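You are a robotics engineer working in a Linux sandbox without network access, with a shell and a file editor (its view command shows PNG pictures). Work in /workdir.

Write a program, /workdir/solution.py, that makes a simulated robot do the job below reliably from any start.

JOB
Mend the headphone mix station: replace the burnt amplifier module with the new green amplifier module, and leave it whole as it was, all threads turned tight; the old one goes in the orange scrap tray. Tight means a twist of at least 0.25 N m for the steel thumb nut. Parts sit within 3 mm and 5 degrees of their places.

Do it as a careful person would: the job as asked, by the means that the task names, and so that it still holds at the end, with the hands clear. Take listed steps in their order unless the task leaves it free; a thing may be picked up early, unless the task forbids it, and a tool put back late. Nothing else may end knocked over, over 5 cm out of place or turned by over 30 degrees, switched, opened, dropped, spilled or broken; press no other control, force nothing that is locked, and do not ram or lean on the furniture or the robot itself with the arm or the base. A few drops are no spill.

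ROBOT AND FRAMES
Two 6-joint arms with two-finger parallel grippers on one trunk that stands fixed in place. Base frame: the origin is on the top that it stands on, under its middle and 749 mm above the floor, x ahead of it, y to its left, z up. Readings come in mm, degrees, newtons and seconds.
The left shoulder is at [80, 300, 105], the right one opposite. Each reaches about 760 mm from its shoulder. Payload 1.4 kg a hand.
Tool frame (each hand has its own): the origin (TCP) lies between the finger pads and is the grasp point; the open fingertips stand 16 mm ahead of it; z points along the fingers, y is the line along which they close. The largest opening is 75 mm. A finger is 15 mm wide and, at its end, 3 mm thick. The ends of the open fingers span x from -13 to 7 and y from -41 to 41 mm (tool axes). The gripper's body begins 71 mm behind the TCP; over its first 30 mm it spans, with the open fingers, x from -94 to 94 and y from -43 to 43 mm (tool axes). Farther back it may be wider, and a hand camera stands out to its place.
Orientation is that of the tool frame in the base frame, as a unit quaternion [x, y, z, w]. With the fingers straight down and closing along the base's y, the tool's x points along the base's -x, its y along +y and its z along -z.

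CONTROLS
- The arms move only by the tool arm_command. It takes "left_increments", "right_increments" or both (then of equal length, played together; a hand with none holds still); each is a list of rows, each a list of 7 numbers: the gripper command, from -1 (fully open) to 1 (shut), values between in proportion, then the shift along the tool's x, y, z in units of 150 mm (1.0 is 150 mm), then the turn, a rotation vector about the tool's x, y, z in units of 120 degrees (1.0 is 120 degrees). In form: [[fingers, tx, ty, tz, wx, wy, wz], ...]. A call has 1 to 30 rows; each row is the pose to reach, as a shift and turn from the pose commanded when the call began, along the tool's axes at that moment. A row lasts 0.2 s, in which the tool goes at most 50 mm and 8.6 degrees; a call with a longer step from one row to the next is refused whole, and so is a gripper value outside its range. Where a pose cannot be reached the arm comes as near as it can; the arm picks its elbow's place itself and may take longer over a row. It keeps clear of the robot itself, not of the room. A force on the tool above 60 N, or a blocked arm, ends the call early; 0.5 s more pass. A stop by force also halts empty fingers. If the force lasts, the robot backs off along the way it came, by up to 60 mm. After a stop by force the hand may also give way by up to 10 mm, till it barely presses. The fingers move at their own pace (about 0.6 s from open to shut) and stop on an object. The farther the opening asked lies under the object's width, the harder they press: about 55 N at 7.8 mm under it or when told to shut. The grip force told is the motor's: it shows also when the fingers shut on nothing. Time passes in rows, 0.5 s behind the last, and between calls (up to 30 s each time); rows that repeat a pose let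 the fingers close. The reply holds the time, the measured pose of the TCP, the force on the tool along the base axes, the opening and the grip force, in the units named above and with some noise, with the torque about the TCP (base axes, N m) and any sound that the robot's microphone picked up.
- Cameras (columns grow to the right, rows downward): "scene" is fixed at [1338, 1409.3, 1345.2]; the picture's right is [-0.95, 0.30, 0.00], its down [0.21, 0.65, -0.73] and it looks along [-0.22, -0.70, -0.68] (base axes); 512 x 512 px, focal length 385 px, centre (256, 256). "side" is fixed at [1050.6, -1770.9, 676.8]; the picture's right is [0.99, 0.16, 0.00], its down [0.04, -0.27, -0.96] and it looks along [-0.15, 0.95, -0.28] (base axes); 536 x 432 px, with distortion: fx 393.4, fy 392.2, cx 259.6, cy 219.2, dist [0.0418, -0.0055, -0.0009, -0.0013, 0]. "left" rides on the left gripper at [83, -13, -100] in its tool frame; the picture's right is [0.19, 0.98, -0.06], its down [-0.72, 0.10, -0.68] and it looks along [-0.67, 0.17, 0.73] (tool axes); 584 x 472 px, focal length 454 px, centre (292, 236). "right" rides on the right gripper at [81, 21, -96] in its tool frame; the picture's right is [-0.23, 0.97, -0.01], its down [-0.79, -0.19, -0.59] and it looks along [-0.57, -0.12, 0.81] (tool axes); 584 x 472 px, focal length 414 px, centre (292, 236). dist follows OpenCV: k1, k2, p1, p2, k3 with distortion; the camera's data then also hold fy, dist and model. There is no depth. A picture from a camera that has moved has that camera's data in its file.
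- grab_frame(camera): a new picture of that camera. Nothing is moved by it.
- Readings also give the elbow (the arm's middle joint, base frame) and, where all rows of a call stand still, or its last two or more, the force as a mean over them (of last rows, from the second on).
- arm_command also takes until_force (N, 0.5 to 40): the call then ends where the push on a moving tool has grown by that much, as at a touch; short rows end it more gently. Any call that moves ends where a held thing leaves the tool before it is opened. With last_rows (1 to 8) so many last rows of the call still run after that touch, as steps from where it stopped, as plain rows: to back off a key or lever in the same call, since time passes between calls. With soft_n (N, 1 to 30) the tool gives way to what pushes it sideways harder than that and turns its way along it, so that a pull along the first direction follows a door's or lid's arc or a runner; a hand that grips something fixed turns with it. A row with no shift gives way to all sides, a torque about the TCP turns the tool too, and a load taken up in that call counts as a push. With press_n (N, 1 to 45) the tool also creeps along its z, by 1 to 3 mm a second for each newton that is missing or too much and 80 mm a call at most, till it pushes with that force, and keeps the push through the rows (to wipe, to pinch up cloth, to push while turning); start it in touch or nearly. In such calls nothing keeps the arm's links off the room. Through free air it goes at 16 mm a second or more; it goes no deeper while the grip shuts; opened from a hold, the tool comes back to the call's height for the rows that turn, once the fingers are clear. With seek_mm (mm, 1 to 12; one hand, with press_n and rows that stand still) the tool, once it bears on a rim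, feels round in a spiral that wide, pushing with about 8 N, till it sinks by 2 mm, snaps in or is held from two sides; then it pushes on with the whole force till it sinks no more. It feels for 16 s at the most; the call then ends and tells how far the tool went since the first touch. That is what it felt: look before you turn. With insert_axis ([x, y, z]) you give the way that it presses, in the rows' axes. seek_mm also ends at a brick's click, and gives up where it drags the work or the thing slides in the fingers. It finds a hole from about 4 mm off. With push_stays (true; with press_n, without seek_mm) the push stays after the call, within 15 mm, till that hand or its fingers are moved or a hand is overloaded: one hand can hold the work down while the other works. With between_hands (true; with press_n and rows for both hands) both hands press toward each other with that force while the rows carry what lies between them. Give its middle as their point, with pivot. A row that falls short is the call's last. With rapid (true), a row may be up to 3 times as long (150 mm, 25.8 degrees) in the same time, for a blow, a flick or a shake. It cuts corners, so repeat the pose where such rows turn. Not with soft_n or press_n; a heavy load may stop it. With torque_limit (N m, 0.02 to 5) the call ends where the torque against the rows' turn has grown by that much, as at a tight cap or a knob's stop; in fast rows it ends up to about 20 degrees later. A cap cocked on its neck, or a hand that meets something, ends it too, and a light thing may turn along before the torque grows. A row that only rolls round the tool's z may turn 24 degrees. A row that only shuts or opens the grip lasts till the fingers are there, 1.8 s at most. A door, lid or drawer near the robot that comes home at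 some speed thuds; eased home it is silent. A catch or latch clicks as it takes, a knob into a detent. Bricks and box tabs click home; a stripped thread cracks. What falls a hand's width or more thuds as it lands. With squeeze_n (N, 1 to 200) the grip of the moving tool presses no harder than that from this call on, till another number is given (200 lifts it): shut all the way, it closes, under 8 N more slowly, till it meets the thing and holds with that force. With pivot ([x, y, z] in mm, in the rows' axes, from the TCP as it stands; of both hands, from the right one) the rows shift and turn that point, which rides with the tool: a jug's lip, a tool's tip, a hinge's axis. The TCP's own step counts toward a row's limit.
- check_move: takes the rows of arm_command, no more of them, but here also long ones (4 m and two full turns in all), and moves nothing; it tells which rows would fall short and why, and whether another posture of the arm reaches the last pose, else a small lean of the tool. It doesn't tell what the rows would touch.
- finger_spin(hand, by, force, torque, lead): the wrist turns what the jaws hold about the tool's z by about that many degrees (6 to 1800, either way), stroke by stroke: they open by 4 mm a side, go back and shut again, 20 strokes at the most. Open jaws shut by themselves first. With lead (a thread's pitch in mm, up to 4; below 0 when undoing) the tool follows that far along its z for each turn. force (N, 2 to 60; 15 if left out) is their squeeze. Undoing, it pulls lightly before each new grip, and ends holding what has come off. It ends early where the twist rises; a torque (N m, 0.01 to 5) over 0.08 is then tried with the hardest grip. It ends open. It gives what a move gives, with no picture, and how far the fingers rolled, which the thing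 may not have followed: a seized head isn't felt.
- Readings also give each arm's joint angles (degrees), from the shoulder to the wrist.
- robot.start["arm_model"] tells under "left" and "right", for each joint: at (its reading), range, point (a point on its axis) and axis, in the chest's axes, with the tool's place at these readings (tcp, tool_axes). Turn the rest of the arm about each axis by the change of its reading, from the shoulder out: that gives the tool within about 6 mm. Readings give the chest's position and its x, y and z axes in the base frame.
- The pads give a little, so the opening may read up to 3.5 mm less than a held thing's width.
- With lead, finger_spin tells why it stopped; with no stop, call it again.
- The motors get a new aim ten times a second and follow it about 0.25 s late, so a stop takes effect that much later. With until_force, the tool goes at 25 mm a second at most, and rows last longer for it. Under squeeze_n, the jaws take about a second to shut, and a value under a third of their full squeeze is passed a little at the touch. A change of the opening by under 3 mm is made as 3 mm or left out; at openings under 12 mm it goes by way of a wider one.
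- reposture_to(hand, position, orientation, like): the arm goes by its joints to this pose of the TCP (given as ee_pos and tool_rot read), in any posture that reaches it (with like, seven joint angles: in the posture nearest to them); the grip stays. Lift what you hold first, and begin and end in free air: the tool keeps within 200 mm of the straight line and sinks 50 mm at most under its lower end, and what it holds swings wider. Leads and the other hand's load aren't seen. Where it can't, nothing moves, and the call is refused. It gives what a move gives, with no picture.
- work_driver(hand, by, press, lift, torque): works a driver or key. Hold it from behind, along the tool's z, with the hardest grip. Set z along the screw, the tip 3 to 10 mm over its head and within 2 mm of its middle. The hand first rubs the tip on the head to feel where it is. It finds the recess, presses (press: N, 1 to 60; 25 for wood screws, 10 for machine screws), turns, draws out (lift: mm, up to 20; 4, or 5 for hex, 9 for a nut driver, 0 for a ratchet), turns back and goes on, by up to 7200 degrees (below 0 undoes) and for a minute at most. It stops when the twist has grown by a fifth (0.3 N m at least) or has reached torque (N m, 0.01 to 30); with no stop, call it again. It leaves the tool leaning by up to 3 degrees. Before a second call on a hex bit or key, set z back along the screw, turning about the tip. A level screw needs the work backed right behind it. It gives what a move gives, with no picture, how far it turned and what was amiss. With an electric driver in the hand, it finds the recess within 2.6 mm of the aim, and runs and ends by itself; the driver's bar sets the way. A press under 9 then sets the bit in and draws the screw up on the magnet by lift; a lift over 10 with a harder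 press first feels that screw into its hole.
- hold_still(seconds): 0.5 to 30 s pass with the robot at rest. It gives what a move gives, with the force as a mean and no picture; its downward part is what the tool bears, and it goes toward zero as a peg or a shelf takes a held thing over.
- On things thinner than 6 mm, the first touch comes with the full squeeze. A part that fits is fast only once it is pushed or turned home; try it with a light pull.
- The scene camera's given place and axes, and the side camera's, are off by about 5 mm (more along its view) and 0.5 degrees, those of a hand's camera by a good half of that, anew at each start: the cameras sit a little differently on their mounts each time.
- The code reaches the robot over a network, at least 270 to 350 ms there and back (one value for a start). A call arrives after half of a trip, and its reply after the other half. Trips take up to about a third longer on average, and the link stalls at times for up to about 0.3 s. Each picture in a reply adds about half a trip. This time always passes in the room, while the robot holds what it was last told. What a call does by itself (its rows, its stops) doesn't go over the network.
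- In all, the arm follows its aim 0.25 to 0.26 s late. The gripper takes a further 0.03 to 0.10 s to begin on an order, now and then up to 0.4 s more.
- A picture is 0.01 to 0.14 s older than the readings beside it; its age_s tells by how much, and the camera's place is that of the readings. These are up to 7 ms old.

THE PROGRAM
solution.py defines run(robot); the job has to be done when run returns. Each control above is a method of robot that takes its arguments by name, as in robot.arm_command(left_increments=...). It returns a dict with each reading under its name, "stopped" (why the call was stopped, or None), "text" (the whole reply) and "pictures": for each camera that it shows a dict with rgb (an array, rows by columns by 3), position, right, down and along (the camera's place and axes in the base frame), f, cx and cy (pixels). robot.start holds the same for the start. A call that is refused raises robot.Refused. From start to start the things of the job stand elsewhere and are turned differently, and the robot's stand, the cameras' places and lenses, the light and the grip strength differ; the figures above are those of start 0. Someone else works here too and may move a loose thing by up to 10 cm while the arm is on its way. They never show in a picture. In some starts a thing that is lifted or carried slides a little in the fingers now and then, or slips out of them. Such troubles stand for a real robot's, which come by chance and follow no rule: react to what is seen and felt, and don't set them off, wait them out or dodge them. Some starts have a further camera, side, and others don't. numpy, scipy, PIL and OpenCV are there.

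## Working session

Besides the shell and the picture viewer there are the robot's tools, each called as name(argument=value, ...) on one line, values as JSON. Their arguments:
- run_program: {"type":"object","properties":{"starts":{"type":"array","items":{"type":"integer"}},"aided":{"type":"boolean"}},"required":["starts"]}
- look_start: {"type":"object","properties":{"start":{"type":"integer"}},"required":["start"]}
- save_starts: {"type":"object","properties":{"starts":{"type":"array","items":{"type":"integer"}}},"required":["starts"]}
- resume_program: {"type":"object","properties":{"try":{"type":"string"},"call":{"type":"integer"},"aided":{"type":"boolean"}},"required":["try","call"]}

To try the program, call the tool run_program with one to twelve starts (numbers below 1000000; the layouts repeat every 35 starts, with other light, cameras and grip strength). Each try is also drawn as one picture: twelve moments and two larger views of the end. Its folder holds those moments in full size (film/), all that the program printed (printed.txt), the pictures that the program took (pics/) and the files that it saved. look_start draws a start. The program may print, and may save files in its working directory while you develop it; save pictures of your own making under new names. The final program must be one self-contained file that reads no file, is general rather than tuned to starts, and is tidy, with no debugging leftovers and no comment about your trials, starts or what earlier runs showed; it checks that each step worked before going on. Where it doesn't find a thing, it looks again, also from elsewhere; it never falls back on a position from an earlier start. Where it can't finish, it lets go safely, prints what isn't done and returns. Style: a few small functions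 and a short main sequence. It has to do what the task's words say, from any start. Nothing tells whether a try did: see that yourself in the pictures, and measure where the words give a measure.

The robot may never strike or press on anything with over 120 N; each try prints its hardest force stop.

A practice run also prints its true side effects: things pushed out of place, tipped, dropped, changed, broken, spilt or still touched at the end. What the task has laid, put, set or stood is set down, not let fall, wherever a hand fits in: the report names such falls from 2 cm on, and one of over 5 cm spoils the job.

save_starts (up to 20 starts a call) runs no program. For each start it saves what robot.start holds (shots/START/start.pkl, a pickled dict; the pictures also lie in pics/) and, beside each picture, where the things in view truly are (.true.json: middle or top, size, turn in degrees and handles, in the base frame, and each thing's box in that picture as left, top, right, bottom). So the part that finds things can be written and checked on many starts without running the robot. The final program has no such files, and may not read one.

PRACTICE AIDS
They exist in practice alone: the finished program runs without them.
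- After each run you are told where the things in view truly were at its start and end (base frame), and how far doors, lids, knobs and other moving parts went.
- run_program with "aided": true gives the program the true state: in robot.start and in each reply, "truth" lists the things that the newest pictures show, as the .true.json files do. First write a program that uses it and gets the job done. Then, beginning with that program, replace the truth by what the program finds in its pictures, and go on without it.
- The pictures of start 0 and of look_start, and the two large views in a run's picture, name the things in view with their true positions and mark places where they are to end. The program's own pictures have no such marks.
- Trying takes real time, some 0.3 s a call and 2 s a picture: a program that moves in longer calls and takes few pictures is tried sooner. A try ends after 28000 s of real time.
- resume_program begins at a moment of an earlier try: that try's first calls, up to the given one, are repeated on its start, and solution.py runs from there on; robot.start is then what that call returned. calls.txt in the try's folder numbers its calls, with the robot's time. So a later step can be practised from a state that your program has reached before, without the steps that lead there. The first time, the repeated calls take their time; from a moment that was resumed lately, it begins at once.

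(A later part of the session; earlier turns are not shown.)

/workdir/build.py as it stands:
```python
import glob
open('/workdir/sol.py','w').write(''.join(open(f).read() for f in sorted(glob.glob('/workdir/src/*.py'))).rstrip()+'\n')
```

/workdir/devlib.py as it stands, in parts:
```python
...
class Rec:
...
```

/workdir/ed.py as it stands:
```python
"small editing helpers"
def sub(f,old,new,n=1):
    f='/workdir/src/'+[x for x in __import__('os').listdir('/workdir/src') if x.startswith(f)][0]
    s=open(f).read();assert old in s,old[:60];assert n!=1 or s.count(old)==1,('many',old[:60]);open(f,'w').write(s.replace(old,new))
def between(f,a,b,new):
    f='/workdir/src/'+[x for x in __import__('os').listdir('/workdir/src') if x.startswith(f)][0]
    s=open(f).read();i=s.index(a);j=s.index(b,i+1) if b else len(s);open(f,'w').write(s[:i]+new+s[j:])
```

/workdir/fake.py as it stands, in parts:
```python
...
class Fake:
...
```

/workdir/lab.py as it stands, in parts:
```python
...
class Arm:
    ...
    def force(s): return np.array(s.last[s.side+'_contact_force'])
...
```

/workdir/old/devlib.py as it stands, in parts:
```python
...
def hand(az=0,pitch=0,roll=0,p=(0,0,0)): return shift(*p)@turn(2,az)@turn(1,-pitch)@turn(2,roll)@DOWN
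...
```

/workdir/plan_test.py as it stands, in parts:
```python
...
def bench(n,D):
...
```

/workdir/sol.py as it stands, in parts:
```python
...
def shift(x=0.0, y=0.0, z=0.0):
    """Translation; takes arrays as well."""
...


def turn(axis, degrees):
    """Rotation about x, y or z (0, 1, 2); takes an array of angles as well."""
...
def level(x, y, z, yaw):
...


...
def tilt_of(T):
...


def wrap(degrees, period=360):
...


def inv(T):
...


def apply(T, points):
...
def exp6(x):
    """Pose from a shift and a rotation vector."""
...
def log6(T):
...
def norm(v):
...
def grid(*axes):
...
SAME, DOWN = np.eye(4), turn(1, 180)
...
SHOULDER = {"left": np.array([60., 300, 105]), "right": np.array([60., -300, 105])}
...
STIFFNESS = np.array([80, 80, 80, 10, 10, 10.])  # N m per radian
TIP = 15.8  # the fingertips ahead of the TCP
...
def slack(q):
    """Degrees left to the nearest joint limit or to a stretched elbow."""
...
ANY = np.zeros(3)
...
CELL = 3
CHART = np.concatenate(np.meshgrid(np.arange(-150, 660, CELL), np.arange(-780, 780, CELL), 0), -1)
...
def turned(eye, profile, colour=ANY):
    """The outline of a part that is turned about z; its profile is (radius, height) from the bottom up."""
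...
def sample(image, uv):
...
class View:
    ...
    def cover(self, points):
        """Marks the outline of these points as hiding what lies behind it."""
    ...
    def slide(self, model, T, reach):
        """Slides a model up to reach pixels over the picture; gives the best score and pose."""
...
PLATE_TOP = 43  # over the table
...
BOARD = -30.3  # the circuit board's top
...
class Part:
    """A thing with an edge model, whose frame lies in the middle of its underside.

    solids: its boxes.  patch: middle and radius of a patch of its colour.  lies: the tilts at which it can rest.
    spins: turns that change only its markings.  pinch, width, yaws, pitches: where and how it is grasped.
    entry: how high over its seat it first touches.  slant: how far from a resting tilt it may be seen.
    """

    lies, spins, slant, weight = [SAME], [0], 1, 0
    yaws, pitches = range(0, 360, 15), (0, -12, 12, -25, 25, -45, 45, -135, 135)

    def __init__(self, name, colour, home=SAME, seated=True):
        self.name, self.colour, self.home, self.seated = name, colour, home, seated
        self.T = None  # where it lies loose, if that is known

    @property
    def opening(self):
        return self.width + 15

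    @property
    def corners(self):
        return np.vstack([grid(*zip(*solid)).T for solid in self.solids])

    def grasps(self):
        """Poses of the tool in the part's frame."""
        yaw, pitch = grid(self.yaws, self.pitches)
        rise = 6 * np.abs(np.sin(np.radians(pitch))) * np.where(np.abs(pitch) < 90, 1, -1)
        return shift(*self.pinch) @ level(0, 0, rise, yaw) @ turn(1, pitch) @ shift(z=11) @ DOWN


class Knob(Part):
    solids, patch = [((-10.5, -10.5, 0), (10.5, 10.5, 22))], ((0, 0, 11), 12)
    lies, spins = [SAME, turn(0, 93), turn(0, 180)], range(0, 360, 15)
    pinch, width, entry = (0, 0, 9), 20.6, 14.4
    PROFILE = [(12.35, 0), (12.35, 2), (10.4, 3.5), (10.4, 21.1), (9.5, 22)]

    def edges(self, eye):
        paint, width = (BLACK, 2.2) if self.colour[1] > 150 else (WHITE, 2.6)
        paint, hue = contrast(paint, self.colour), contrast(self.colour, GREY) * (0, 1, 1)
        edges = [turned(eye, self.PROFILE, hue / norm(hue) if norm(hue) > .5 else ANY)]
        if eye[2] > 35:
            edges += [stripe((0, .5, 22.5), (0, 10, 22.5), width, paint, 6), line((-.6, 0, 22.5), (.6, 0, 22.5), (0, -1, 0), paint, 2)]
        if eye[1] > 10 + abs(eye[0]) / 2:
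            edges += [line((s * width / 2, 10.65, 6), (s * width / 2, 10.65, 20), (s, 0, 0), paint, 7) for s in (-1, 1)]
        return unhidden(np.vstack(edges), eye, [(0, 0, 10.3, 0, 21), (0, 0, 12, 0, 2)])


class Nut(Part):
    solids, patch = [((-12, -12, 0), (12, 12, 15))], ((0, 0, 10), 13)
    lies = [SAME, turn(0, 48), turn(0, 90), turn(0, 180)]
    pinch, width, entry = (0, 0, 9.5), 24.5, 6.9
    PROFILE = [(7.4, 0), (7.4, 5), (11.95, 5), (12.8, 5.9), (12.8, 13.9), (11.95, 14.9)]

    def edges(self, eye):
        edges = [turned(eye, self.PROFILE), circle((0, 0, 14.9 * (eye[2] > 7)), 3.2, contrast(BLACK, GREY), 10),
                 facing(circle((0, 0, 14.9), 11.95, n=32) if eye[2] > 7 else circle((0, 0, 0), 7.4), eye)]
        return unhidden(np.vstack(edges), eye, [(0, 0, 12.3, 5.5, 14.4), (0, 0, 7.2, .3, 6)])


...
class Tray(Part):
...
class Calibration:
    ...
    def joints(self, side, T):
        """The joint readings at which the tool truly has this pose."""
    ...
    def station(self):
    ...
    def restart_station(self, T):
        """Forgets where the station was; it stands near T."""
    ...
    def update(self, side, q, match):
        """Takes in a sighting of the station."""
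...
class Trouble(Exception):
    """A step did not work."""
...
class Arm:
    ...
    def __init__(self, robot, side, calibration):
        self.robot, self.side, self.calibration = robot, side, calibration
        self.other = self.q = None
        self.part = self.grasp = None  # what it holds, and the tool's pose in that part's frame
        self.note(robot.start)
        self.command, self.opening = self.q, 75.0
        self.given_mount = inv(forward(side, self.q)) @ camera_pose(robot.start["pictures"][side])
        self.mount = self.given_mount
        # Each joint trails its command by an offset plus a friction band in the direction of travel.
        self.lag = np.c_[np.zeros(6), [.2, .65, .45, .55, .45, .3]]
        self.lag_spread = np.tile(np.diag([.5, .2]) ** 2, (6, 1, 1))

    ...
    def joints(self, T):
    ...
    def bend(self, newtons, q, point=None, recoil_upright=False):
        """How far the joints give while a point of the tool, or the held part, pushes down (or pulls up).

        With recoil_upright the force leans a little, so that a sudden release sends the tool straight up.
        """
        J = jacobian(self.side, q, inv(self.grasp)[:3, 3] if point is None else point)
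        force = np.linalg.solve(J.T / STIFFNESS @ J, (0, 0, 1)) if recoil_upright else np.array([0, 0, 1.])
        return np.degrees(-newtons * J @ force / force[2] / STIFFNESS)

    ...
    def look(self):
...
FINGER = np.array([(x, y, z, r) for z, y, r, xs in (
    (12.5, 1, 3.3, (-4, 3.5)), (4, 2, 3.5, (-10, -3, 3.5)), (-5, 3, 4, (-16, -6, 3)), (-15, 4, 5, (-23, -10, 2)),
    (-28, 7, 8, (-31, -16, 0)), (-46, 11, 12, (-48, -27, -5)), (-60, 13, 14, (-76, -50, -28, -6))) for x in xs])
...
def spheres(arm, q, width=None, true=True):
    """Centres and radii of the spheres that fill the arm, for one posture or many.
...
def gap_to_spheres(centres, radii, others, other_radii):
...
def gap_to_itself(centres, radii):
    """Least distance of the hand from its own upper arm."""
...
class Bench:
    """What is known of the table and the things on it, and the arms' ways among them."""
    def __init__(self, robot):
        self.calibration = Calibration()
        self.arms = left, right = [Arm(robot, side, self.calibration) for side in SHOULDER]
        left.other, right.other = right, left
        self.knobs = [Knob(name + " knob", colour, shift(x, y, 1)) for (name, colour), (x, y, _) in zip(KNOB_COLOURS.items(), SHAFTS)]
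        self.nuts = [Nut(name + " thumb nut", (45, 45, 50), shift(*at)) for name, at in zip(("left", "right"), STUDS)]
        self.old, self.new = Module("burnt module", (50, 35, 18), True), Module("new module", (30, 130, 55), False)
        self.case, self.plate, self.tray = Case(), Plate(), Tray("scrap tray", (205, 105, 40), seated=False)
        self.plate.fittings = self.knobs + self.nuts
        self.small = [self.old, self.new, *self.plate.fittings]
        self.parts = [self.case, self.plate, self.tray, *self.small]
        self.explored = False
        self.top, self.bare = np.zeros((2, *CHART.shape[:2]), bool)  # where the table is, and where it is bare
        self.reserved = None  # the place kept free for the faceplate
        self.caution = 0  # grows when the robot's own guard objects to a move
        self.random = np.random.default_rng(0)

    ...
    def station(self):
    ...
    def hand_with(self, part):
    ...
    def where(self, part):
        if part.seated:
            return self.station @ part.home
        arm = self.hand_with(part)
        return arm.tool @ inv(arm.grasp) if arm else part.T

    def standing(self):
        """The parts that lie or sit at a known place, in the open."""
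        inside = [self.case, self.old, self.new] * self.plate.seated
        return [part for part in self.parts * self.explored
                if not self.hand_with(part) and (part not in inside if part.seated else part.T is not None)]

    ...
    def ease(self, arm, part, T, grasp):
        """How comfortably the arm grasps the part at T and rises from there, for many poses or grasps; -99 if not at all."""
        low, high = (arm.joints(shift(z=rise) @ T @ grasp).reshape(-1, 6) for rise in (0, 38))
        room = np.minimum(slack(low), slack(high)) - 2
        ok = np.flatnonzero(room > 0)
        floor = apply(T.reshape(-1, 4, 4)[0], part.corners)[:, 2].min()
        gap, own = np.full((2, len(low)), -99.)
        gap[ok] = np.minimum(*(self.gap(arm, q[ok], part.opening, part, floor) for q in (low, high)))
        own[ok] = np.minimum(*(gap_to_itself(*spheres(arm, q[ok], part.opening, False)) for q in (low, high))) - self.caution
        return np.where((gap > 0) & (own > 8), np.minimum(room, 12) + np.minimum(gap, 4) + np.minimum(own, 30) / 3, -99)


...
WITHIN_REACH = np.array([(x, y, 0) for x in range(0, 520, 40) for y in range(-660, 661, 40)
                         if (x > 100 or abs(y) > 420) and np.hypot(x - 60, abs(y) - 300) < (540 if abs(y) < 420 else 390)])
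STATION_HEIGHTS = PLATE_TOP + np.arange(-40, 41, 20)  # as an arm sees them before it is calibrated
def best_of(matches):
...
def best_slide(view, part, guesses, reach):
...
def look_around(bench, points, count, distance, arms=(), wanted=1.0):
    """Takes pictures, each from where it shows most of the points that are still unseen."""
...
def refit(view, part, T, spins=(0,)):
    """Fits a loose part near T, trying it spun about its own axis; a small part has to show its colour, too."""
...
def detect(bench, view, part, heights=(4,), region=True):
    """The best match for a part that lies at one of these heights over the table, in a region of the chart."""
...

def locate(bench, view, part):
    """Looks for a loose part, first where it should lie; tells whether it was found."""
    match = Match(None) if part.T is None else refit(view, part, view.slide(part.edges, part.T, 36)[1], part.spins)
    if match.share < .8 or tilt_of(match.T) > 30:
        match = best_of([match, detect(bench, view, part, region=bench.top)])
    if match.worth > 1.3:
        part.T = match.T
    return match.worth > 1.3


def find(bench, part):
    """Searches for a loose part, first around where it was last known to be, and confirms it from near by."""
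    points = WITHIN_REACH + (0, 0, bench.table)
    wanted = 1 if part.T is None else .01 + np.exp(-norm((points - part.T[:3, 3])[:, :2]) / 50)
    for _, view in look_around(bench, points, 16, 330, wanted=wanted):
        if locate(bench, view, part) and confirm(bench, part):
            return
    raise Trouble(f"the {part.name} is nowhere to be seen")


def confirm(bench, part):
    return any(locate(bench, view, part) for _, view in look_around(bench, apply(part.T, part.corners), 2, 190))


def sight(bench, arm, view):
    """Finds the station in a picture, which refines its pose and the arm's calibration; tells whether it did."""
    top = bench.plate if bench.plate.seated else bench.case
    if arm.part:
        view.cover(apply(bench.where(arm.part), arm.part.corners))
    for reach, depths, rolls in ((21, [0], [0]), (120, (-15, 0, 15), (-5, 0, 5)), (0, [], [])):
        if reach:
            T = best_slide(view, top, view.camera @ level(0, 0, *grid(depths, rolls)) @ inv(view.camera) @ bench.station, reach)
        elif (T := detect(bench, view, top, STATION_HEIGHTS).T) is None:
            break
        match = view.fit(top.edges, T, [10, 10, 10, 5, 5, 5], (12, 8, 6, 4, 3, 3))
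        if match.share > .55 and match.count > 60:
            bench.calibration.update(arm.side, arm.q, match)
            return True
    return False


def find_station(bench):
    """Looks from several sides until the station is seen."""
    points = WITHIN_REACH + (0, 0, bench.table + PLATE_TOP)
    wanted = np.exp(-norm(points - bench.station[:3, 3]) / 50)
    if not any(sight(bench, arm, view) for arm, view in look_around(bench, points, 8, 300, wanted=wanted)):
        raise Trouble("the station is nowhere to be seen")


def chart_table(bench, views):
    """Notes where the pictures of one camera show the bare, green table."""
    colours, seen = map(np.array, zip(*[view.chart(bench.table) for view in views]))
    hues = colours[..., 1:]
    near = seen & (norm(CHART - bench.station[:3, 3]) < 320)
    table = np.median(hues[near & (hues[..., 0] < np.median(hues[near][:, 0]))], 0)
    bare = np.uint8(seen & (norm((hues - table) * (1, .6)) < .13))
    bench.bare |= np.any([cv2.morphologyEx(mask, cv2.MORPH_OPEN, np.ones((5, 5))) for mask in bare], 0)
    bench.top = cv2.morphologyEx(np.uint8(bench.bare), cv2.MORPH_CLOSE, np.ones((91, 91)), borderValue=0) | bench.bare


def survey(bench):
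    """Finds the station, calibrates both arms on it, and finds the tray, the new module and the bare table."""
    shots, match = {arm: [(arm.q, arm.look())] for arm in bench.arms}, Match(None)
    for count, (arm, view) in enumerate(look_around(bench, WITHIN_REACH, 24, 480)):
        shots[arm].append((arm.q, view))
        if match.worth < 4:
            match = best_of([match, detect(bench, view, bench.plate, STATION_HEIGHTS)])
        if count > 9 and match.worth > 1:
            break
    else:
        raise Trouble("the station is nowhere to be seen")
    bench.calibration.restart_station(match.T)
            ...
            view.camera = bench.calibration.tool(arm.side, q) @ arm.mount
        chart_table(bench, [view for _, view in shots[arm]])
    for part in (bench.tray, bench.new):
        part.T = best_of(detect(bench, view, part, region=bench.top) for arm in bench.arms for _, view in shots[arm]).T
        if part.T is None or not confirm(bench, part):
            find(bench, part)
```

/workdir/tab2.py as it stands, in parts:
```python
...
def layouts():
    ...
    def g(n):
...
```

View /workdir/v/m1.png

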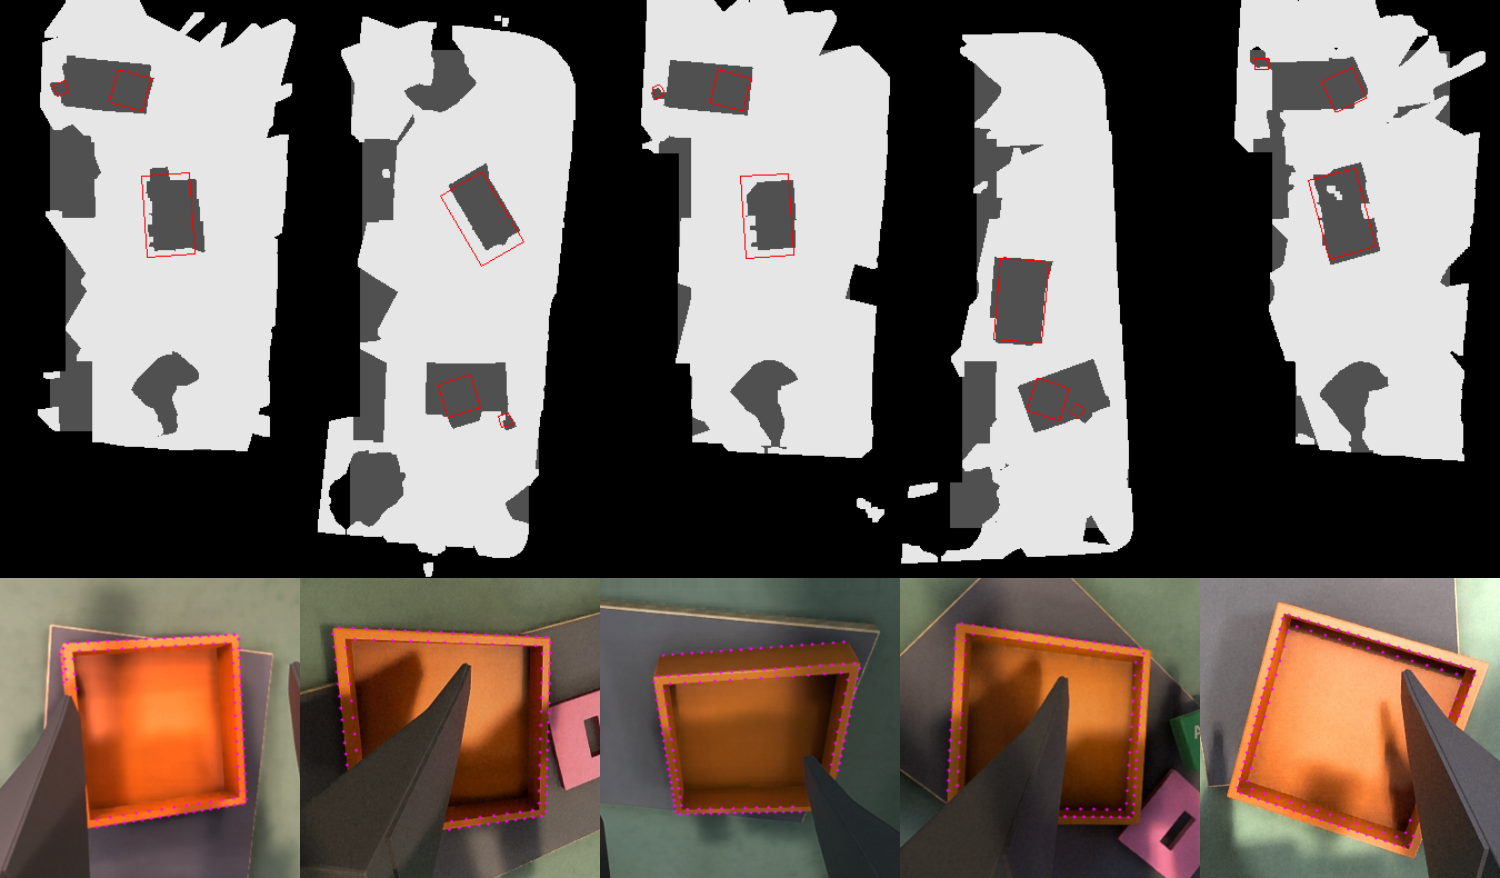

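```bash
cd /workdir && python - <<'E'
from ed import *
between('g','def locate','def find_station','''def locate(bench, view, part):
    """Looks for a loose part, first where it should lie; tells whether it was found."""
    guesses = [] if part.T is None else [shift(*k * (view.camera - part.T)[:3, 3]) @ part.T for k in (0, -.08, .08)]
    match = best_of(refit(view, part, view.slide(part.edges, T, 45)[1], part.spins) for T in guesses)
    if match.share < .8 or tilt_of(match.T) > 30:
        match = best_of([match, detect(bench, view, part, [4], bench.top),
                         detect(bench, view, part, [PLATE_TOP + BOARD * (not bench.plate.seated)], bench.footprint(bench.case))])
    if match.worth > 1.3:
        part.T = match.T
    return match.worth > 1.3


def confirm(bench, part):
    return part.T is not None and any(locate(bench, view, part) for _, view in look_around(bench, apply(part.T, part.corners), 2, 190))


def find(bench, part):
    """Looks at a loose part from near by; if it is not where it was, searches around there and then farther off."""
    points = WITHIN_REACH + (0, 0, bench.table)
    wanted = 1 if part.T is None else .01 + np.exp(-norm((points - part.T[:3, 3])[:, :2]) / 50)
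    views = look_around(bench, points, 16, 330, wanted=wanted)
    if not confirm(bench, part) and not any(locate(bench, view, part) and confirm(bench, part) for _, view in views):
        raise Trouble(f"the {part.name} is nowhere to be seen")


def sight(bench, arm, view):
    """Finds the station in a picture, which refines its pose and the arm's calibration; gives the match or None."""
    top = bench.plate if bench.plate.seated else bench.case
    for reach, depths, rolls in ((21, [0], [0]), (120, (-15, 0, 15), (-5, 0, 5)), (0, [], [])):
        if reach:
            T = best_slide(view, top, view.camera @ level(0, 0, *grid(depths, rolls)) @ inv(view.camera) @ bench.station, reach)
        elif (T := detect(bench, view, top, STATION_HEIGHTS).T) is None:
            break
        match = view.fit(top.edges, T, [10, 10, 10, 5, 5, 5], (12, 8, 6, 4, 3, 3))
        if match.share > .55 and match.count > 60:
            bench.calibration.update(arm.side, arm.q, match)
            return match


def check_hand(arm, view, rooms=(.01, 1, 6)):
    """Sees how the held part sits in the fingers, and assumes no more slip than the picture calls for."""
    if not arm.holds:
        raise Trouble(f"the {arm.part.name} is not in the fingers")
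    edges, expected, sigma = arm.part.edges, arm.tool @ inv(arm.grasp), np.array([1.5, 1, .8, 1.5, 1.5, 3])
    T = best_slide(view, arm.part, arm.tool @ turn(1, range(-16, 17, 8)) @ inv(arm.grasp), 30)
    matches = [view.fit(edges, T if room > 1 else expected, room * sigma, (6, 4, 3, 3), expected, arm.grasp) for room in rooms]
    match = next(match for match in matches if match.share >= max(other.share for other in matches) - .07)
    if match.worth > 1:
        arm.grasp = inv(match.T) @ arm.tool
    view.cover(apply(arm.tool @ inv(arm.grasp), arm.part.corners))
    return match


def seat_error(bench, arm, part):
    """How high over its place a mounted part is seen, and how far turned."""
    for _, view in itertools.chain([(arm, arm.look())], look_around(bench, apply(bench.where(part), part.corners), 3, 190, [arm])):
        if station := sight(bench, arm, view):
            seat = station.T @ part.home
            match = best_of(view.fit(part.edges, T, [.15, .15, 9, .3, .3, 20], (5, 4, 3, 3), seat)
                            for T in seat @ level(0, 0, *grid(np.arange(0, part.entry, 2), (-10, 0, 10))))
            if match.worth > 1:
                return log6(inv(seat) @ match.T)[[2, 5]]
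    bench.lose(part)
    raise Trouble(f"the {part.name} is not in its place")


''')
between('g',"        if part.T is None or not confirm(bench, part):",None,"        find(bench, part)\n\n\n")
sub('f',"            return self.station @ part.home\n","            return self.station @ part.home @ shift(z=part.rise)\n")
sub('f','''    def standing(self):''','''    def lose(self, part):
        """Notes that a part has come loose somewhere below where it was."""
        part.T, part.seated, part.astray = self.where(part), False, True
        part.T[2, 3] = self.table
        if arm := self.hand_with(part):
            arm.part = None

    def footprint(self, part, T=None):
        cells = (apply(self.where(part) if T is None else T, part.corners) - CHART[0, 0])[:, :2] / CELL
        return cv2.fillConvexPoly(np.zeros(self.bare.shape, np.uint8), cv2.convexHull(np.int32(cells.round())), 1) > 0

    def standing(self):''')
sub('f',"        self.reserved = None  # the place kept free for the faceplate\n","        self.reserved = np.zeros_like(self.bare)  # kept free for the faceplate\n")
sub('c',"        self.T = None  # where it lies loose, if that is known\n","        self.T, self.astray = None, not seated  # where it lies loose, and whether that needs a fresh look\n        self.rise = 0  # how high over its seat it is mounted\n")
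sub('c',"    lies, spins, slant, weight = [SAME], [0], 1, 0\n","    lies, spins, slant, weight, lean = [SAME], [0], 1, 0, 40\n")
sub('c',"pinch, width, entry = (0, 0, 9.5), 24.5, 6.9","pinch, width, entry, lean = (0, 0, 9.5), 24.5, 6.9, 10")
sub('c',"it may be seen.\n","it may be seen.\n    lean: how far the hand may lean while it mounts the part.\n")
sub('g','''    table = np.median(hues[near & (hues[..., 0] < np.median(hues[near][:, 0]))], 0)
    bare = np.uint8(seen & (norm((hues - table) * (1, .6)) < .13))''','''    arm.table_hue = np.median(hues[near & (hues[..., 0] < np.median(hues[near][:, 0]))], 0)
    bare = np.uint8(seen & (norm((hues - arm.table_hue) * (1, .6)) < .13))''')
sub('g',"def chart_table(bench, views)","def chart_table(bench, arm, views)");sub('g',"chart_table(bench, [view","chart_table(bench, arm, [view")
sub('e',"self.other = self.q = None","self.other = self.q = self.table_hue = None")
E
cat > src/h_planning.py <<'E'
# ------------------------------------------------------------------ planning

HOVER = 38
WEIGHT, HOLD, PULL = 13, 26, 28  # of the station, the push that holds it down, and the hardest pull
ON_PLATE = [(s * x, y, 0) for s in (-1, 1) for x, y in ((100, 3), (75, 3), (52, 3), (52, 26))] + [(x, 21, 20) for x in (-20, 0, 20)]
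ON_BOARD = [(s * x, y, BOARD) for s in (-1, 1) for x, y in ((94, 8), (80, 8), (62, 15), (60, 30), (50, 20))]


def goals(bench, part):
    """The poses in which a loose part may end."""
    if part is bench.old:
        return bench.tray.T @ level(0, 0, Tray.floor, range(0, 360, 30))
    return bench.station @ part.home @ turn(2, range(0, 360, 30) if part in bench.nuts else [0])


def fitness(bench, arm, part, grasps):
    """How well the arm brings the part to its goal with each of these grasps; 0 if not at all."""
    ease = np.mean([bench.ease(arm, part, T, grasps).clip(0) for T in goals(bench, part)], 0)
    return ease * np.clip(1 - tilt_of(grasps @ DOWN) / part.lean, 0, 1)


def pick_ease(bench, arm, part, T):
    grasps = part.grasps()
    return bench.ease(arm, part, T, grasps).clip(0) * np.clip(1 - ((T @ grasps)[:, 2, 1] / .45) ** 2, 0, 1)


def room_in(mask):
    return CELL * cv2.distanceTransform(np.pad(np.uint8(mask)[1:-1, 1:-1], 1), cv2.DIST_L2, 5)


def spots(bench, arm, part, grasp):
    """Poses on the bare table in which the arm can set the part down, the best first.

    A part that is held from below is laid on its side, from where it can be stood up.
    """
    taken = np.any([bench.footprint(other) for other in bench.standing() + [bench.case] if other is not part], 0)
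    room = room_in(bench.bare & ~taken & ~(bench.reserved & (part is not bench.plate)))
    lie = SAME if grasp[2, 2] < 0 else min((exp6(np.r_[ANY, s * grasp[:3, 1]]) for s in (-90, 90)), key=lambda T: (T @ grasp)[2, 2])
    x, y, yaw = bench.random.uniform((0, -660, 0), (520, 660, 360), (9000, 3)).T
    poses = level(x, y, bench.table - apply(lie, part.corners)[:, 2].min(), yaw) @ lie
    points = grid(*[np.linspace(low, high, int((high - low) / 25) + 2) for low, high in zip(*part.solids[0])][:2], [0], [1])
    clear = sample(room, (np.swapaxes(poses @ points, 1, 2)[..., :2] - CHART[0, 0, :2]) / CELL).min(1)
    poses, clear = poses[clear > 22], clear[clear > 22]
    if not len(poses):
        return poses
    ease = bench.ease(arm, part, poses, grasp)
    inland = sample(room_in(bench.top | (CHART[..., 0] < 150)), (poses[None, :, :2, 3] - CHART[0, 0, :2]) / CELL)[0]
    way = np.abs(arm.joints(poses @ grasp) - arm.joints(bench.where(part) @ grasp)) @ (.08, .05, .05, .05, .05, .03)
    merit = ease + np.minimum(clear, 40) / 4 + np.minimum(inland, 160) / 12 - np.nan_to_num(way)
    return poses[ease > 0][np.argsort(-merit[ease > 0])]


def relay_spots(bench, arm, part, grasp):
    """The spots from where one of the arms can take the part on to its goal."""
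    fit = {hand: fitness(bench, hand, part, part.grasps()) for hand in bench.arms}
    poses = spots(bench, arm, part, grasp)[:300:5]
    onward = np.array([max(np.minimum(pick_ease(bench, hand, part, T), fit[hand]).max() for hand in bench.arms) for T in poses])
    return poses if grasp[2, 2] > 0 else poses[onward > .8 * onward.max(initial=0)]


def plan_pick(bench, part):
    """The arm and grasp that bring a loose part to its goal, or else to a better spot on the way."""
    grasps, options = part.grasps(), []
    for arm in bench.arms:
        ease, fit = pick_ease(bench, arm, part, part.T), fitness(bench, arm, part, grasps)
        merit = np.where(fit > 0, 100 + np.minimum(ease, fit), 0) + ease / 4 - tilt_of(grasps @ DOWN) / 20
        options += [(merit[k] + bench.random.normal(0, bench.caution / 2), fit[k], arm, grasps[k]) for k in np.flatnonzero(ease)]
    for _, fit, arm, grasp in sorted(options, key=lambda option: -option[0])[:30]:
        if fit or len(relay_spots(bench, arm, part, grasp)):
            return arm, grasp
    part.astray = True
    raise Trouble(f"no hand can take the {part.name}")


def plan_lift(bench):
    """The arm and grasp that lift the faceplate, and where they lay it down."""
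    plate, grasps = bench.plate, bench.plate.grasps()
    options = [(fit, arm, grasp) for arm in bench.arms for fit, grasp in zip(fitness(bench, arm, plate, grasps), grasps) if fit]
    for _, arm, grasp in sorted(options, key=lambda option: -option[0]):
        for T in spots(bench, arm, plate, grasp):
            return arm, grasp, T
    raise Trouble("there is no room for the faceplate")


def plan_turning(bench, nut, arms):
    """The arm that can turn a nut farthest in one stroke, and the two ends of that stroke."""
    options, yaws = [], np.arange(0, 360, 5)
    for arm in arms:
        ok = np.tile(bench.ease(arm, nut, bench.station @ nut.home, turn(2, yaws) @ nut.grasps()[0]) > 0, 2)
        for k, yaw in enumerate(yaws):
            span = 5 * np.argmin(np.r_[ok[k:k + 44], 0]) - 15
            options.append((span, arm, yaw + 5, yaw + 5 + span))
    span, *plan = max(options, key=lambda option: option[0])
    if span < 40:
        raise Trouble(f"no hand can turn the {nut.name}")
    return plan


def holds(bench, arm, part):
    """Poses in which the shut fingers can hold the station down against a pull on the part, and their merits."""
    points = np.array(ON_PLATE if bench.plate.seated else ON_BOARD, float)
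    bearable = np.min([(WEIGHT * edge + HOLD * (edge - s * points[:, k])) / (edge - s * part.home[k, 3])
                       for k, edge in enumerate((105, 60)) for s in (-1, 1)], 0)
    index, swing, pitch, roll = grid(range(len(points)), range(-50, 51, 25), (0, 12, 22, 32, 42), range(-100, 101, 25))
    places, bearable = apply(bench.station, points[index.astype(int)]), bearable[index.astype(int)]
    x, y, _ = (places - SHOULDER[arm.side]).T
    poses = level(*places.T, np.degrees(np.arctan2(y, x)) + swing) @ turn(1, -pitch) @ turn(2, roll) @ shift(z=TIP) @ DOWN
    poses[:, 2, 3] += 6.5 * np.abs(poses[:, 2, 0])
    q, high = (arm.joints(shift(z=rise) @ poses) for rise in (6, 32))
    bend = arm.bend(HOLD, q, (0, 0, TIP))
    room = np.min([slack(q), slack(high), slack(q + bend)], 0) - 2
    merit = np.minimum(room, 10) / 2 + 2 * np.minimum(bearable, 24) - 2 * np.maximum(np.abs(bend).max(1) - 15, 0)
    ok = np.flatnonzero(room > 0)
    ok = ok[np.argsort(-merit[ok])[:900]]
    gap = bench.gap(arm, q[ok], 0)
    own = np.min([gap_to_itself(*spheres(arm, posture[ok], 0, False)) for posture in (q, high, q + bend)], 0) - bench.caution
    keep = (gap > 2) & (own > 12)
    return poses[ok[keep]], (merit[ok] + np.minimum(gap, 5))[keep]


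def plan_pull(bench, part):
    """The arm and grasp that pull a part off, and the pose in which the other hand holds the station down."""
    options = []
    for arm in bench.arms:
        holder, grasps = arm.other, part.grasps()
        poses, merit = holds(bench, holder, part)
        worth = bench.ease(arm, part, bench.where(part), grasps) - tilt_of(grasps @ DOWN) / 2
        pulling = [arm.joints(shift(z=rise) @ bench.where(part) @ grasps) for rise in (0, HOVER)]
        pulling.append(pulling[0] + arm.bend(-PULL, pulling[0], ANY))
        holding = [holder.joints(shift(z=rise) @ poses) for rise in (0, 32)]
        holding.append(holding[0] + holder.bend(HOLD, holding[0], (0, 0, TIP)))
        bulk, pairs = [a[..., -29:, :] if a.ndim > 1 else a[-29:] for a in spheres(holder, holding[0], 0)], []
        for i in np.flatnonzero((worth > 0) & (slack(pulling[2]) > 1) & (len(poses) > 0)):
            gap = gap_to_spheres(*bulk, *(a[-29:] for a in spheres(arm, pulling[0][i], part.width)))
            total = worth[i] + merit + np.minimum(gap, 45) + 2 * np.minimum(gap - bench.caution, 25)
            pairs += [(total[j], i, j) for j in np.argsort(-total)[:25]]
        for _, i, j in sorted(pairs, reverse=True)[:400]:
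            real, commanded = (gap_to_spheres(*spheres(arm, np.array(pulling)[:n, None, i], part.width, true),
                                              *spheres(holder, np.array(holding)[:n, j], 0, true)).min() for n, true in ((2, True), (3, False)))
            gap = min(real, commanded - 6 - bench.caution)
            options.append((worth[i] + merit[j] + min(gap, 30) + 2 * min(gap, 18), gap, arm, grasps[i], inv(bench.station) @ poses[j]))
    options = [option for option in options if option[1] > 8]
    if not options:
        raise Trouble(f"the hands cannot pull the {part.name} off")
    bench.why = max(options, key=lambda option: option[0])[:2]
    return max(options, key=lambda option: option[0])[2:]


E
python build.py; cat > t8.py <<'E'
from fake import *
from tab2 import layouts
import resource
def make(st,D):
    b=Bench(Rec(Fake(st)));S=D['mix station case'];b.calibration.restart_station(level(*S['centre'][:2],S['centre'][2]+14,S['yaw']));b.explored=True
    t=D['orange scrap tray'];b.tray.T=level(*t['centre'][:2],t['centre'][2]-11,t['yaw'])
    m=D.get('green amplifier module',dict(centre=[332,313,14],yaw=40));b.new.T=level(*m['centre'],m['yaw'])@turn(0,m.get('tilt') or 0)@shift(z=-12)
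    return b
if __name__=='__main__':
  L=layouts()
  for st in map(int,sys.argv[1:]):
    b=make(st,L[st]);out=[];t=time.time()
    for p in b.knobs+[b.old]:
        if p is b.old:
            for n in b.nuts:
                try:a,y0,y1=plan_turning(b,n,b.arms);out.append(f'N{a.side[0]}{y1-y0}')
                except Trouble:out.append('Nfail')
                n.seated=False
            b.plate.seated=False
        try:a,g,h=plan_pull(b,p);out.append('%s p%.0f m%.0f g%.0f|'%(a.side[0],tilt_of(g@DOWN),*b.why))
        except Trouble:out.append('FAIL|')
        p.seated=False
    print(st,*out,'cpu%.0f'%(time.time()-t),flush=True)
  print(resource.getrusage(0).ru_maxrss/1e3)
E
export OMP_NUM_THREADS=1 OPENBLAS_NUM_THREADS=1; (python t8.py 0 1 2 3 4 5 6 7 8 9 10 11 12 13 15 16 17 > v/a.txt &  python t8.py 18 19 20 21 22 23 24 25 26 27 28 29 30 31 32 33 34 49 > v/b.txt; wait); cat v/a.txt v/b.txt
```

```text
0 r p0 m141 g44| r p0 m139 g35| r p0 m148 g30| r p0 m146 g35| r p0 m136 g30| Nr75 Nr205 r p0 m140 g24| cpu6
1 l p0 m129 g33| r p0 m147 g29| r p0 m145 g27| r p0 m139 g43| r p0 m141 g38| Nr205 Nr205 r p0 m137 g29| cpu6
2 r p0 m141 g32| r p0 m141 g32| r p12 m139 g30| r p0 m135 g34| l p0 m141 g35| Nr205 Nl205 FAIL| cpu8
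3 r p0 m141 g32| r p0 m139 g38| r p0 m149 g36| r p0 m148 g29| l p0 m138 g33| Nr205 Nr205 r p25 m124 g21| cpu7
4 r p0 m141 g25| r p0 m140 g31| r p12 m142 g32| r p12 m143 g33| l p12 m140 g26| Nr205 Nl205 l p12 m105 g10| cpu8
5 r p0 m141 g38| r p0 m141 g36| r p0 m147 g32| r p0 m146 g34| r p0 m130 g32| Nr205 Nr205 r p12 m133 g31| cpu5
6 r p0 m141 g46| r p0 m141 g38| r p0 m150 g30| l p0 m149 g30| l p0 m140 g33| Nr205 Nl205 l p12 m121 g16| cpu8
7 l p25 m128 g37| r p12 m143 g31| r p0 m141 g41| r p0 m137 g50| r p0 m133 g38| Nr205 Nr205 r p0 m136 g28| cpu6
8 r p0 m141 g36| r p0 m140 g44| l p0 m145 g28| l p0 m143 g28| l p0 m141 g33| Nr205 Nl205 l p12 m118 g13| cpu8
9 l p12 m131 g34| r p0 m146 g31| r p0 m146 g31| r p0 m141 g33| r p0 m141 g40| Nr205 Nr205 r p0 m132 g27| cpu6
10 l p0 m141 g36| r p0 m137 g25| r p0 m142 g29| r p0 m140 g33| r p0 m141 g51| Nl205 Nr205 r p25 m132 g26| cpu8
11 l p12 m130 g36| r p25 m133 g31| r p0 m139 g27| r p0 m139 g36| r p0 m139 g32| Nr205 Nr205 r p0 m139 g31| cpu8
12 r p0 m138 g37| l p12 m139 g34| r p12 m143 g31| l p0 m138 g37| l p12 m140 g26| Nr205 Nl205 l p0 m144 g28| cpu8
13 r p0 m141 g36| r p25 m135 g28| r p25 m134 g26| l p0 m141 g36| l p0 m141 g40| Nl190 Nl205 FAIL| cpu8
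15 r p0 m141 g36| r p0 m141 g39| r p0 m145 g29| r p0 m149 g32| r p0 m141 g31| Nr110 Nl205 r p25 m125 g19| cpu8
16 r p25 m134 g27| l p12 m143 g30| l p0 m144 g31| l p0 m141 g31| l p0 m140 g31| Nl90 Nl205 l p0 m139 g33| cpu7
17 r p0 m141 g38| r p0 m149 g36| l p0 m147 g36| l p0 m137 g36| l p0 m136 g35| Nl205 Nl205 l p25 m120 g18| cpu9
141.392
18 r p0 m141 g42| r p0 m141 g33| r p0 m146 g28| r p0 m148 g37| r p0 m133 g27| Nr205 Nr205 r p0 m139 g29| cpu6
19 r p0 m141 g35| r p0 m141 g35| r p0 m147 g29| r p0 m143 g29| l p0 m134 g32| Nr90 Nl205 FAIL| cpu8
20 r p12 m129 g26| r p0 m144 g29| r p0 m145 g29| r p0 m141 g30| r p0 m141 g43| Nr205 Nr205 r p0 m134 g24| cpu6
21 r p0 m141 g32| r p12 m143 g32| r p0 m149 g29| l p0 m141 g41| l p0 m141 g46| Nl205 Nl205 r p0 m135 g25| cpu8
22 r p0 m141 g40| r p0 m141 g38| r p0 m147 g31| r p0 m147 g28| r p0 m131 g29| Nr205 Nr205 r p12 m132 g29| cpu6
23 l p12 m135 g36| r p12 m143 g31| r p0 m141 g42| r p0 m139 g48| r p0 m139 g45| Nr205 Nr205 r p0 m137 g29| cpu6
24 r p0 m141 g38| r p0 m149 g33| r p0 m147 g30| r p0 m141 g37| r p0 m141 g43| Nl205 Nr205 r p12 m128 g17| cpu7
25 r p0 m141 g31| r p0 m141 g34| l p0 m145 g28| r p0 m135 g26| l p0 m141 g32| Nr205 Nl205 l p12 m100 g9| cpu8
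26 r p0 m141 g37| r p0 m149 g34| r p0 m149 g35| r p0 m137 g31| r p12 m135 g25| Nl205 Nfail r p12 m113 g13| cpu8
27 r p0 m141 g25| r p0 m138 g28| r p12 m142 g28| r p12 m142 g30| l p0 m142 g25| Nr205 Nl205 r p12 m103 g9| cpu8
28 r p0 m141 g30| r p0 m145 g30| r p0 m149 g31| r p0 m143 g27| r p0 m141 g33| Nr205 Nr205 r p12 m125 g17| cpu8
29 r p0 m140 g32| r p0 m139 g32| r p12 m143 g29| l p0 m140 g33| l p0 m140 g34| Nr205 Nr205 r p12 m118 g14| cpu9
30 r p0 m141 g36| r p25 m129 g22| l p12 m143 g30| r p12 m143 g30| r p0 m141 g45| Nl80 Nl205 FAIL| cpu9
31 r p0 m135 g37| l p12 m142 g31| l p0 m147 g31| l p0 m147 g32| l p0 m141 g37| Nr205 Nl205 r p25 m125 g20| cpu8
32 r p0 m141 g38| r p0 m148 g30| r p0 m149 g29| r p0 m141 g35| r p0 m140 g61| Nl205 Nl205 r p12 m96 g9| cpu8
33 l p0 m141 g30| l p25 m129 g26| r p0 m140 g29| l p0 m141 g30| r p0 m140 g32| Nl205 Nr205 r p12 m142 g30| cpu9
34 r p0 m141 g32| r p0 m140 g29| r p12 m142 g29| l p0 m141 g41| l p0 m142 g26| Nr205 Nl205 l p25 m111 g15| cpu8
49 r p0 m141 g36| r p12 m136 g31| r p12 m142 g31| r p25 m135 g32| l p25 m129 g24| Nr205 Nl50 l p45 m123 g26| cpu7
144.008
```

```bash
cd /workdir && python - <<'E'
from ed import *
between('h','def holds(',None,'''def rate_pulls(bench, arm, part, plans):
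    """Merits, grasps and holding poses for plans: yaw and pitch of the grasp, then place and angles of the other hand."""
    (yaw, pitch, x, y, swing, lean, roll), holder = plans.T, arm.other
    grasps = part.grasp(yaw - wrap(yaw, part.yaws[1]), pitch)
    holds = level(x, y, TIP + BOARD * (not bench.plate.seated), swing) @ shift(z=-TIP) @ turn(1, -lean) @ level(0, 0, TIP, roll) @ DOWN
    holds[:, 2, 3] += 6.5 * np.abs(holds[:, 2, 0])
    pulling = [arm.joints(shift(z=rise) @ bench.where(part) @ grasps) for rise in (0, part.hover)]
    holding = [holder.joints(shift(z=rise) @ bench.station @ holds) for rise in (6, 32)]
    bend = holder.bend(HOLD, holding[0], FINGERTIPS)
    pulling, holding = np.array(pulling + [pulling[0] + arm.bend(-PULL, pulling[0], ANY, True)]), np.array(holding + [holding[0] + bend])
    real, commanded = ([(centres[..., SPARSE, :], radii[SPARSE]) for centres, radii in (
        spheres(arm, pulling, part.width, true), spheres(holder, holding, 0, true))] for true in (True, False))
    apart = [gap_to_spheres(a[i], a_radii, b[j], b_radii) - guard for ((a, a_radii), (b, b_radii)), guard, pairs in (
        (real, 0, ((0, 0), (0, 1), (1, 0), (1, 1))), (commanded, 6 + bench.caution, ((0, 2), (1, 2), (2, 2)))) for i, j in pairs]
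    apart += [gap_to_itself(*balls).min(0) + 2 - bench.caution for balls in commanded]
    bearable = [(WEIGHT * edge + HOLD * (edge - s * at)) / (edge - s * part.home[k, 3])
                for k, (edge, at) in enumerate(((105, x), (60, y))) for s in (-1, 1)]
    clear = np.min([bench.gap(holder, holding[0], 0), 100 - np.abs(x), 55 - np.abs(y)], 0)
    bench.why = np.array([np.min(apart, 0), np.min(bearable, 0), clear, np.abs(bend).max(1), x, y, lean])
    wants = [(np.min(apart, 0), 10, 32), (np.min(bearable, 0), 12, 24), (clear, 0, 5), (-np.abs(bend).max(1), -36, -15),
             (np.minimum(slack(pulling), slack(holding)).min(0), 1, 8), (-np.abs(pitch), -110, 0),
             (bench.gap(arm, pulling[0], part.opening, part), -1, 3)]
    merit = 1 - sum(np.clip((ample - value) / (ample - least), 0, None) ** 2 for value, least, ample in wants)
    return np.nan_to_num(merit, nan=-1e9), grasps, holds


def plan_pull(bench, part):
    """The arm and grasp that pull a part off, and where on the station the other hand holds it down."""
    options, spread = [], np.array([180, 30, 100, 55, 180, 45, 180])
    for arm in bench.arms:
        plans = bench.random.uniform(-spread, spread, (1500, 7))
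        for step in np.geomspace(.3, .02, 14):
            best = plans[np.argsort(-rate_pulls(bench, arm, part, plans)[0])[:40]]
            plans = np.vstack([best, bench.random.normal(np.tile(best, (9, 1)), step * spread)])
        options.append([arm] + [value[0] for value in rate_pulls(bench, arm, part, plans[:1])] + [bench.why[:, 0]])
    arm, merit, grasp, hold, bench.why = max(options, key=lambda option: option[1])
    bench.why = np.r_[merit * 100, bench.why]
    if merit < -.5:
        raise Trouble(f"the hands cannot pull the {part.name} off")
    return arm, grasp, hold


''')
between('h','HOVER = 38','def goals','''WEIGHT, HOLD, PULL = 13, 26, 28  # of the station, the push that holds it down, and the hardest pull
FINGERTIPS = (0, 0, TIP)
SPARSE = np.r_[0:2 * len(FINGER):3, -29:0]  # enough of an arm's spheres to keep two hands apart


''')
sub('h','if span < 40','if span < 25')
sub('f',"for rise in (0, 38))","for rise in (0, part.hover))")
sub('c',"weight, lean = [SAME], [0], 1, 0, 40","weight, lean, hover = [SAME], [0], 1, 0, 40, 38")
sub('c',"entry, lean = (0, 0, 9.5), 24.5, 6.9, 10","entry, lean, hover = (0, 0, 9.5), 24.5, 6.9, 10, 24")
sub('c',"while it mounts the part.","while it mounts the part.  hover: how far the hand rises to be clear.")
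between('c','    def grasps(self)','class Knob','''    def grasp(self, yaw, pitch):
        """The tool's pose in the part's frame; takes arrays as well."""
        rise = 6 * np.abs(np.sin(np.radians(pitch))) * np.where(np.abs(pitch) < 90, 1, -1)
        return shift(*self.pinch) @ level(0, 0, rise, yaw) @ turn(1, pitch) @ shift(z=11) @ DOWN

    def grasps(self):
        return self.grasp(*grid(self.yaws, self.pitches))


''')
sub('h',"turn(2, yaws) @ nut.grasps()[0]","nut.grasp(yaws, 0)")
sub('e','''        force = np.linalg.solve(J.T / STIFFNESS @ J, (0, 0, 1)) if recoil_upright else np.array([0, 0, 1.])
        return np.degrees(-newtons * J @ force / force[2] / STIFFNESS)''','''        force = (np.linalg.inv(np.swapaxes(J, -1, -2) / STIFFNESS @ J) if recoil_upright else np.eye(3))[..., 2:]
        return np.degrees(-newtons * (J @ force)[..., 0] / force[..., 2, :] / STIFFNESS)''')
E
python build.py; sed -i "s/'%s p%.0f m%.0f g%.0f|'%(a.side\[0\],tilt_of(g@DOWN),\*b.why)/'%s%.0f'%(a.side[0],b.why[0])+(' p%.0f g%.0f b%.0f c%.0f bend%.0f (%.0f,%.0f) l%.0f'%(tilt_of(g@DOWN),*b.why[1:]) if p is b.old else '')/" t8.py
export OMP_NUM_THREADS=1 OPENBLAS_NUM_THREADS=1; (python t8.py 0 1 2 3 4 5 6 7 8 9 10 11 12 13 15 16 17 > v/a.txt &  python t8.py 18 19 20 21 22 23 24 25 26 27 28 29 30 31 32 33 34 49 > v/b.txt; wait); cat v/a.txt v/b.txt
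```

```text
0 r99 r100 r100 r99 r98 Nr75 Nr205 r99 p5 g32 b24 c5 bend17 (61,10) l35 cpu31
1 l99 r99 r100 r100 r100 Nr205 Nr205 r100 p0 g32 b26 c6 bend14 (-54,-4) l-48 cpu31
2 r99 r99 r100 l100 l100 Nr205 Nl205 l99 p9 g33 b24 c6 bend15 (-62,6) l44 cpu30
3 r100 r100 r100 r100 r98 Nr205 Nl205 r98 p0 g32 b23 c6 bend17 (64,-5) l-45 cpu31
4 r100 r100 r100 l98 l100 Nr205 Nl205 r99 p7 g33 b24 c5 bend16 (60,3) l38 cpu30
5 r99 r100 r100 r100 r99 Nr205 Nr205 r100 p4 g31 b24 c6 bend15 (62,-1) l-54 cpu32
6 r100 r100 r100 l98 l99 Nr205 Nl205 r95 p25 g32 b29 c5 bend16 (40,28) l-43 cpu30
7 r100 r100 r100 r100 r100 Nr205 Nr205 r100 p1 g37 b24 c6 bend14 (-60,-3) l-48 cpu32
8 r100 l98 l100 l100 l100 Nr205 Nl205 l99 p7 g32 b24 c7 bend16 (-61,5) l49 cpu30
9 r97 r100 r100 r100 r100 Nr205 Nr205 r99 p7 g32 b24 c5 bend16 (-63,-11) l-54 cpu32
10 r99 r99 r100 r100 r100 Nl205 Nr205 l98 p17 g33 b25 c5 bend14 (57,-5) l-31 cpu32
11 r100 r99 r100 r100 r100 Nr205 Nr205 r99 p4 g31 b23 c6 bend16 (-63,-0) l-49 cpu31
12 r100 l100 l100 l100 l100 Nr205 Nl205 r97 p19 g33 b25 c6 bend15 (56,4) l48 cpu29
13 l95 r97 l98 l99 l100 Nl190 Nl205 l88 p28 g31 b22 c5 bend19 (-67,21) l55 cpu28
15 r100 r100 r100 r99 r100 Nr110 Nl205 r100 p2 g34 b24 c6 bend15 (61,6) l43 cpu28
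16 r99 l99 l100 l100 l100 Nl205 Nl205 l100 p2 g32 b24 c5 bend15 (-60,1) l43 cpu29
17 r94 r100 l100 l99 l100 Nl205 Nl205 l97 p20 g33 b28 c5 bend15 (-46,33) l45 cpu27
212.964
18 r100 r100 r100 r99 r100 Nr205 Nr205 r100 p3 g32 b24 c6 bend15 (62,5) l-48 cpu31
19 r99 r98 r100 l98 l100 Nr90 Nl205 r100 p7 g32 b24 c6 bend13 (60,8) l-44 cpu29
20 r98 r100 r100 r100 r100 Nr205 Nr205 r97 p4 g32 b24 c5 bend18 (-62,12) l-50 cpu32
21 r94 l96 l100 l100 l100 Nl205 Nl205 r100 p1 g33 b24 c6 bend15 (60,12) l43 cpu29
22 r100 r100 r100 r100 r98 Nr205 Nr205 r100 p7 g34 b24 c5 bend14 (62,-8) l47 cpu33
23 r100 r99 r100 r100 r100 Nr205 Nr205 r100 p0 g34 b24 c6 bend15 (-60,2) l-54 cpu34
24 r95 r99 r100 r100 r100 Nl205 Nr205 r100 p0 g35 b24 c5 bend14 (-59,13) l-48 cpu31
25 r100 l97 l99 l100 r99 Nl205 Nl205 l100 p4 g32 b24 c6 bend15 (-60,8) l43 cpu31
26 r95 r99 r100 r100 l97 Nl205 Nl35 r100 p1 g33 b24 c6 bend14 (-60,-9) l49 cpu32
27 r100 r99 r100 l100 l100 Nr205 Nl205 r100 p5 g32 b24 c5 bend15 (61,5) l43 cpu31
28 r100 r100 r100 r100 r100 Nr205 Nl205 r99 p9 g30 b26 c5 bend13 (-53,30) l-42 cpu32
29 l96 r97 r100 r100 r100 Nr205 Nr205 r94 p25 g34 b23 c5 bend17 (-63,15) l-46 cpu29
30 r100 r100 l100 r100 l100 Nl80 Nl205 l93 p29 g32 b26 c5 bend15 (-53,4) l-39 cpu28
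31 r99 r100 r100 l100 l100 Nr205 Nl205 l96 p19 g31 b23 c5 bend16 (-63,7) l42 cpu28
32 r98 r100 r100 r100 r100 Nl205 Nl205 r100 p5 g33 b24 c6 bend15 (-59,-6) l-50 cpu27
33 r96 r95 r100 r100 r100 Nl205 Nl205 r100 p3 g34 b24 c5 bend13 (62,10) l30 cpu27
34 r100 r100 r100 l100 l100 Nr205 Nl205 r99 p7 g30 b24 c5 bend15 (61,1) l53 cpu27
49 r100 r98 r99 r98 l97 Nr205 Nl80 r95 p23 g32 b24 c6 bend16 (62,-10) l48 cpu29
216.044
```

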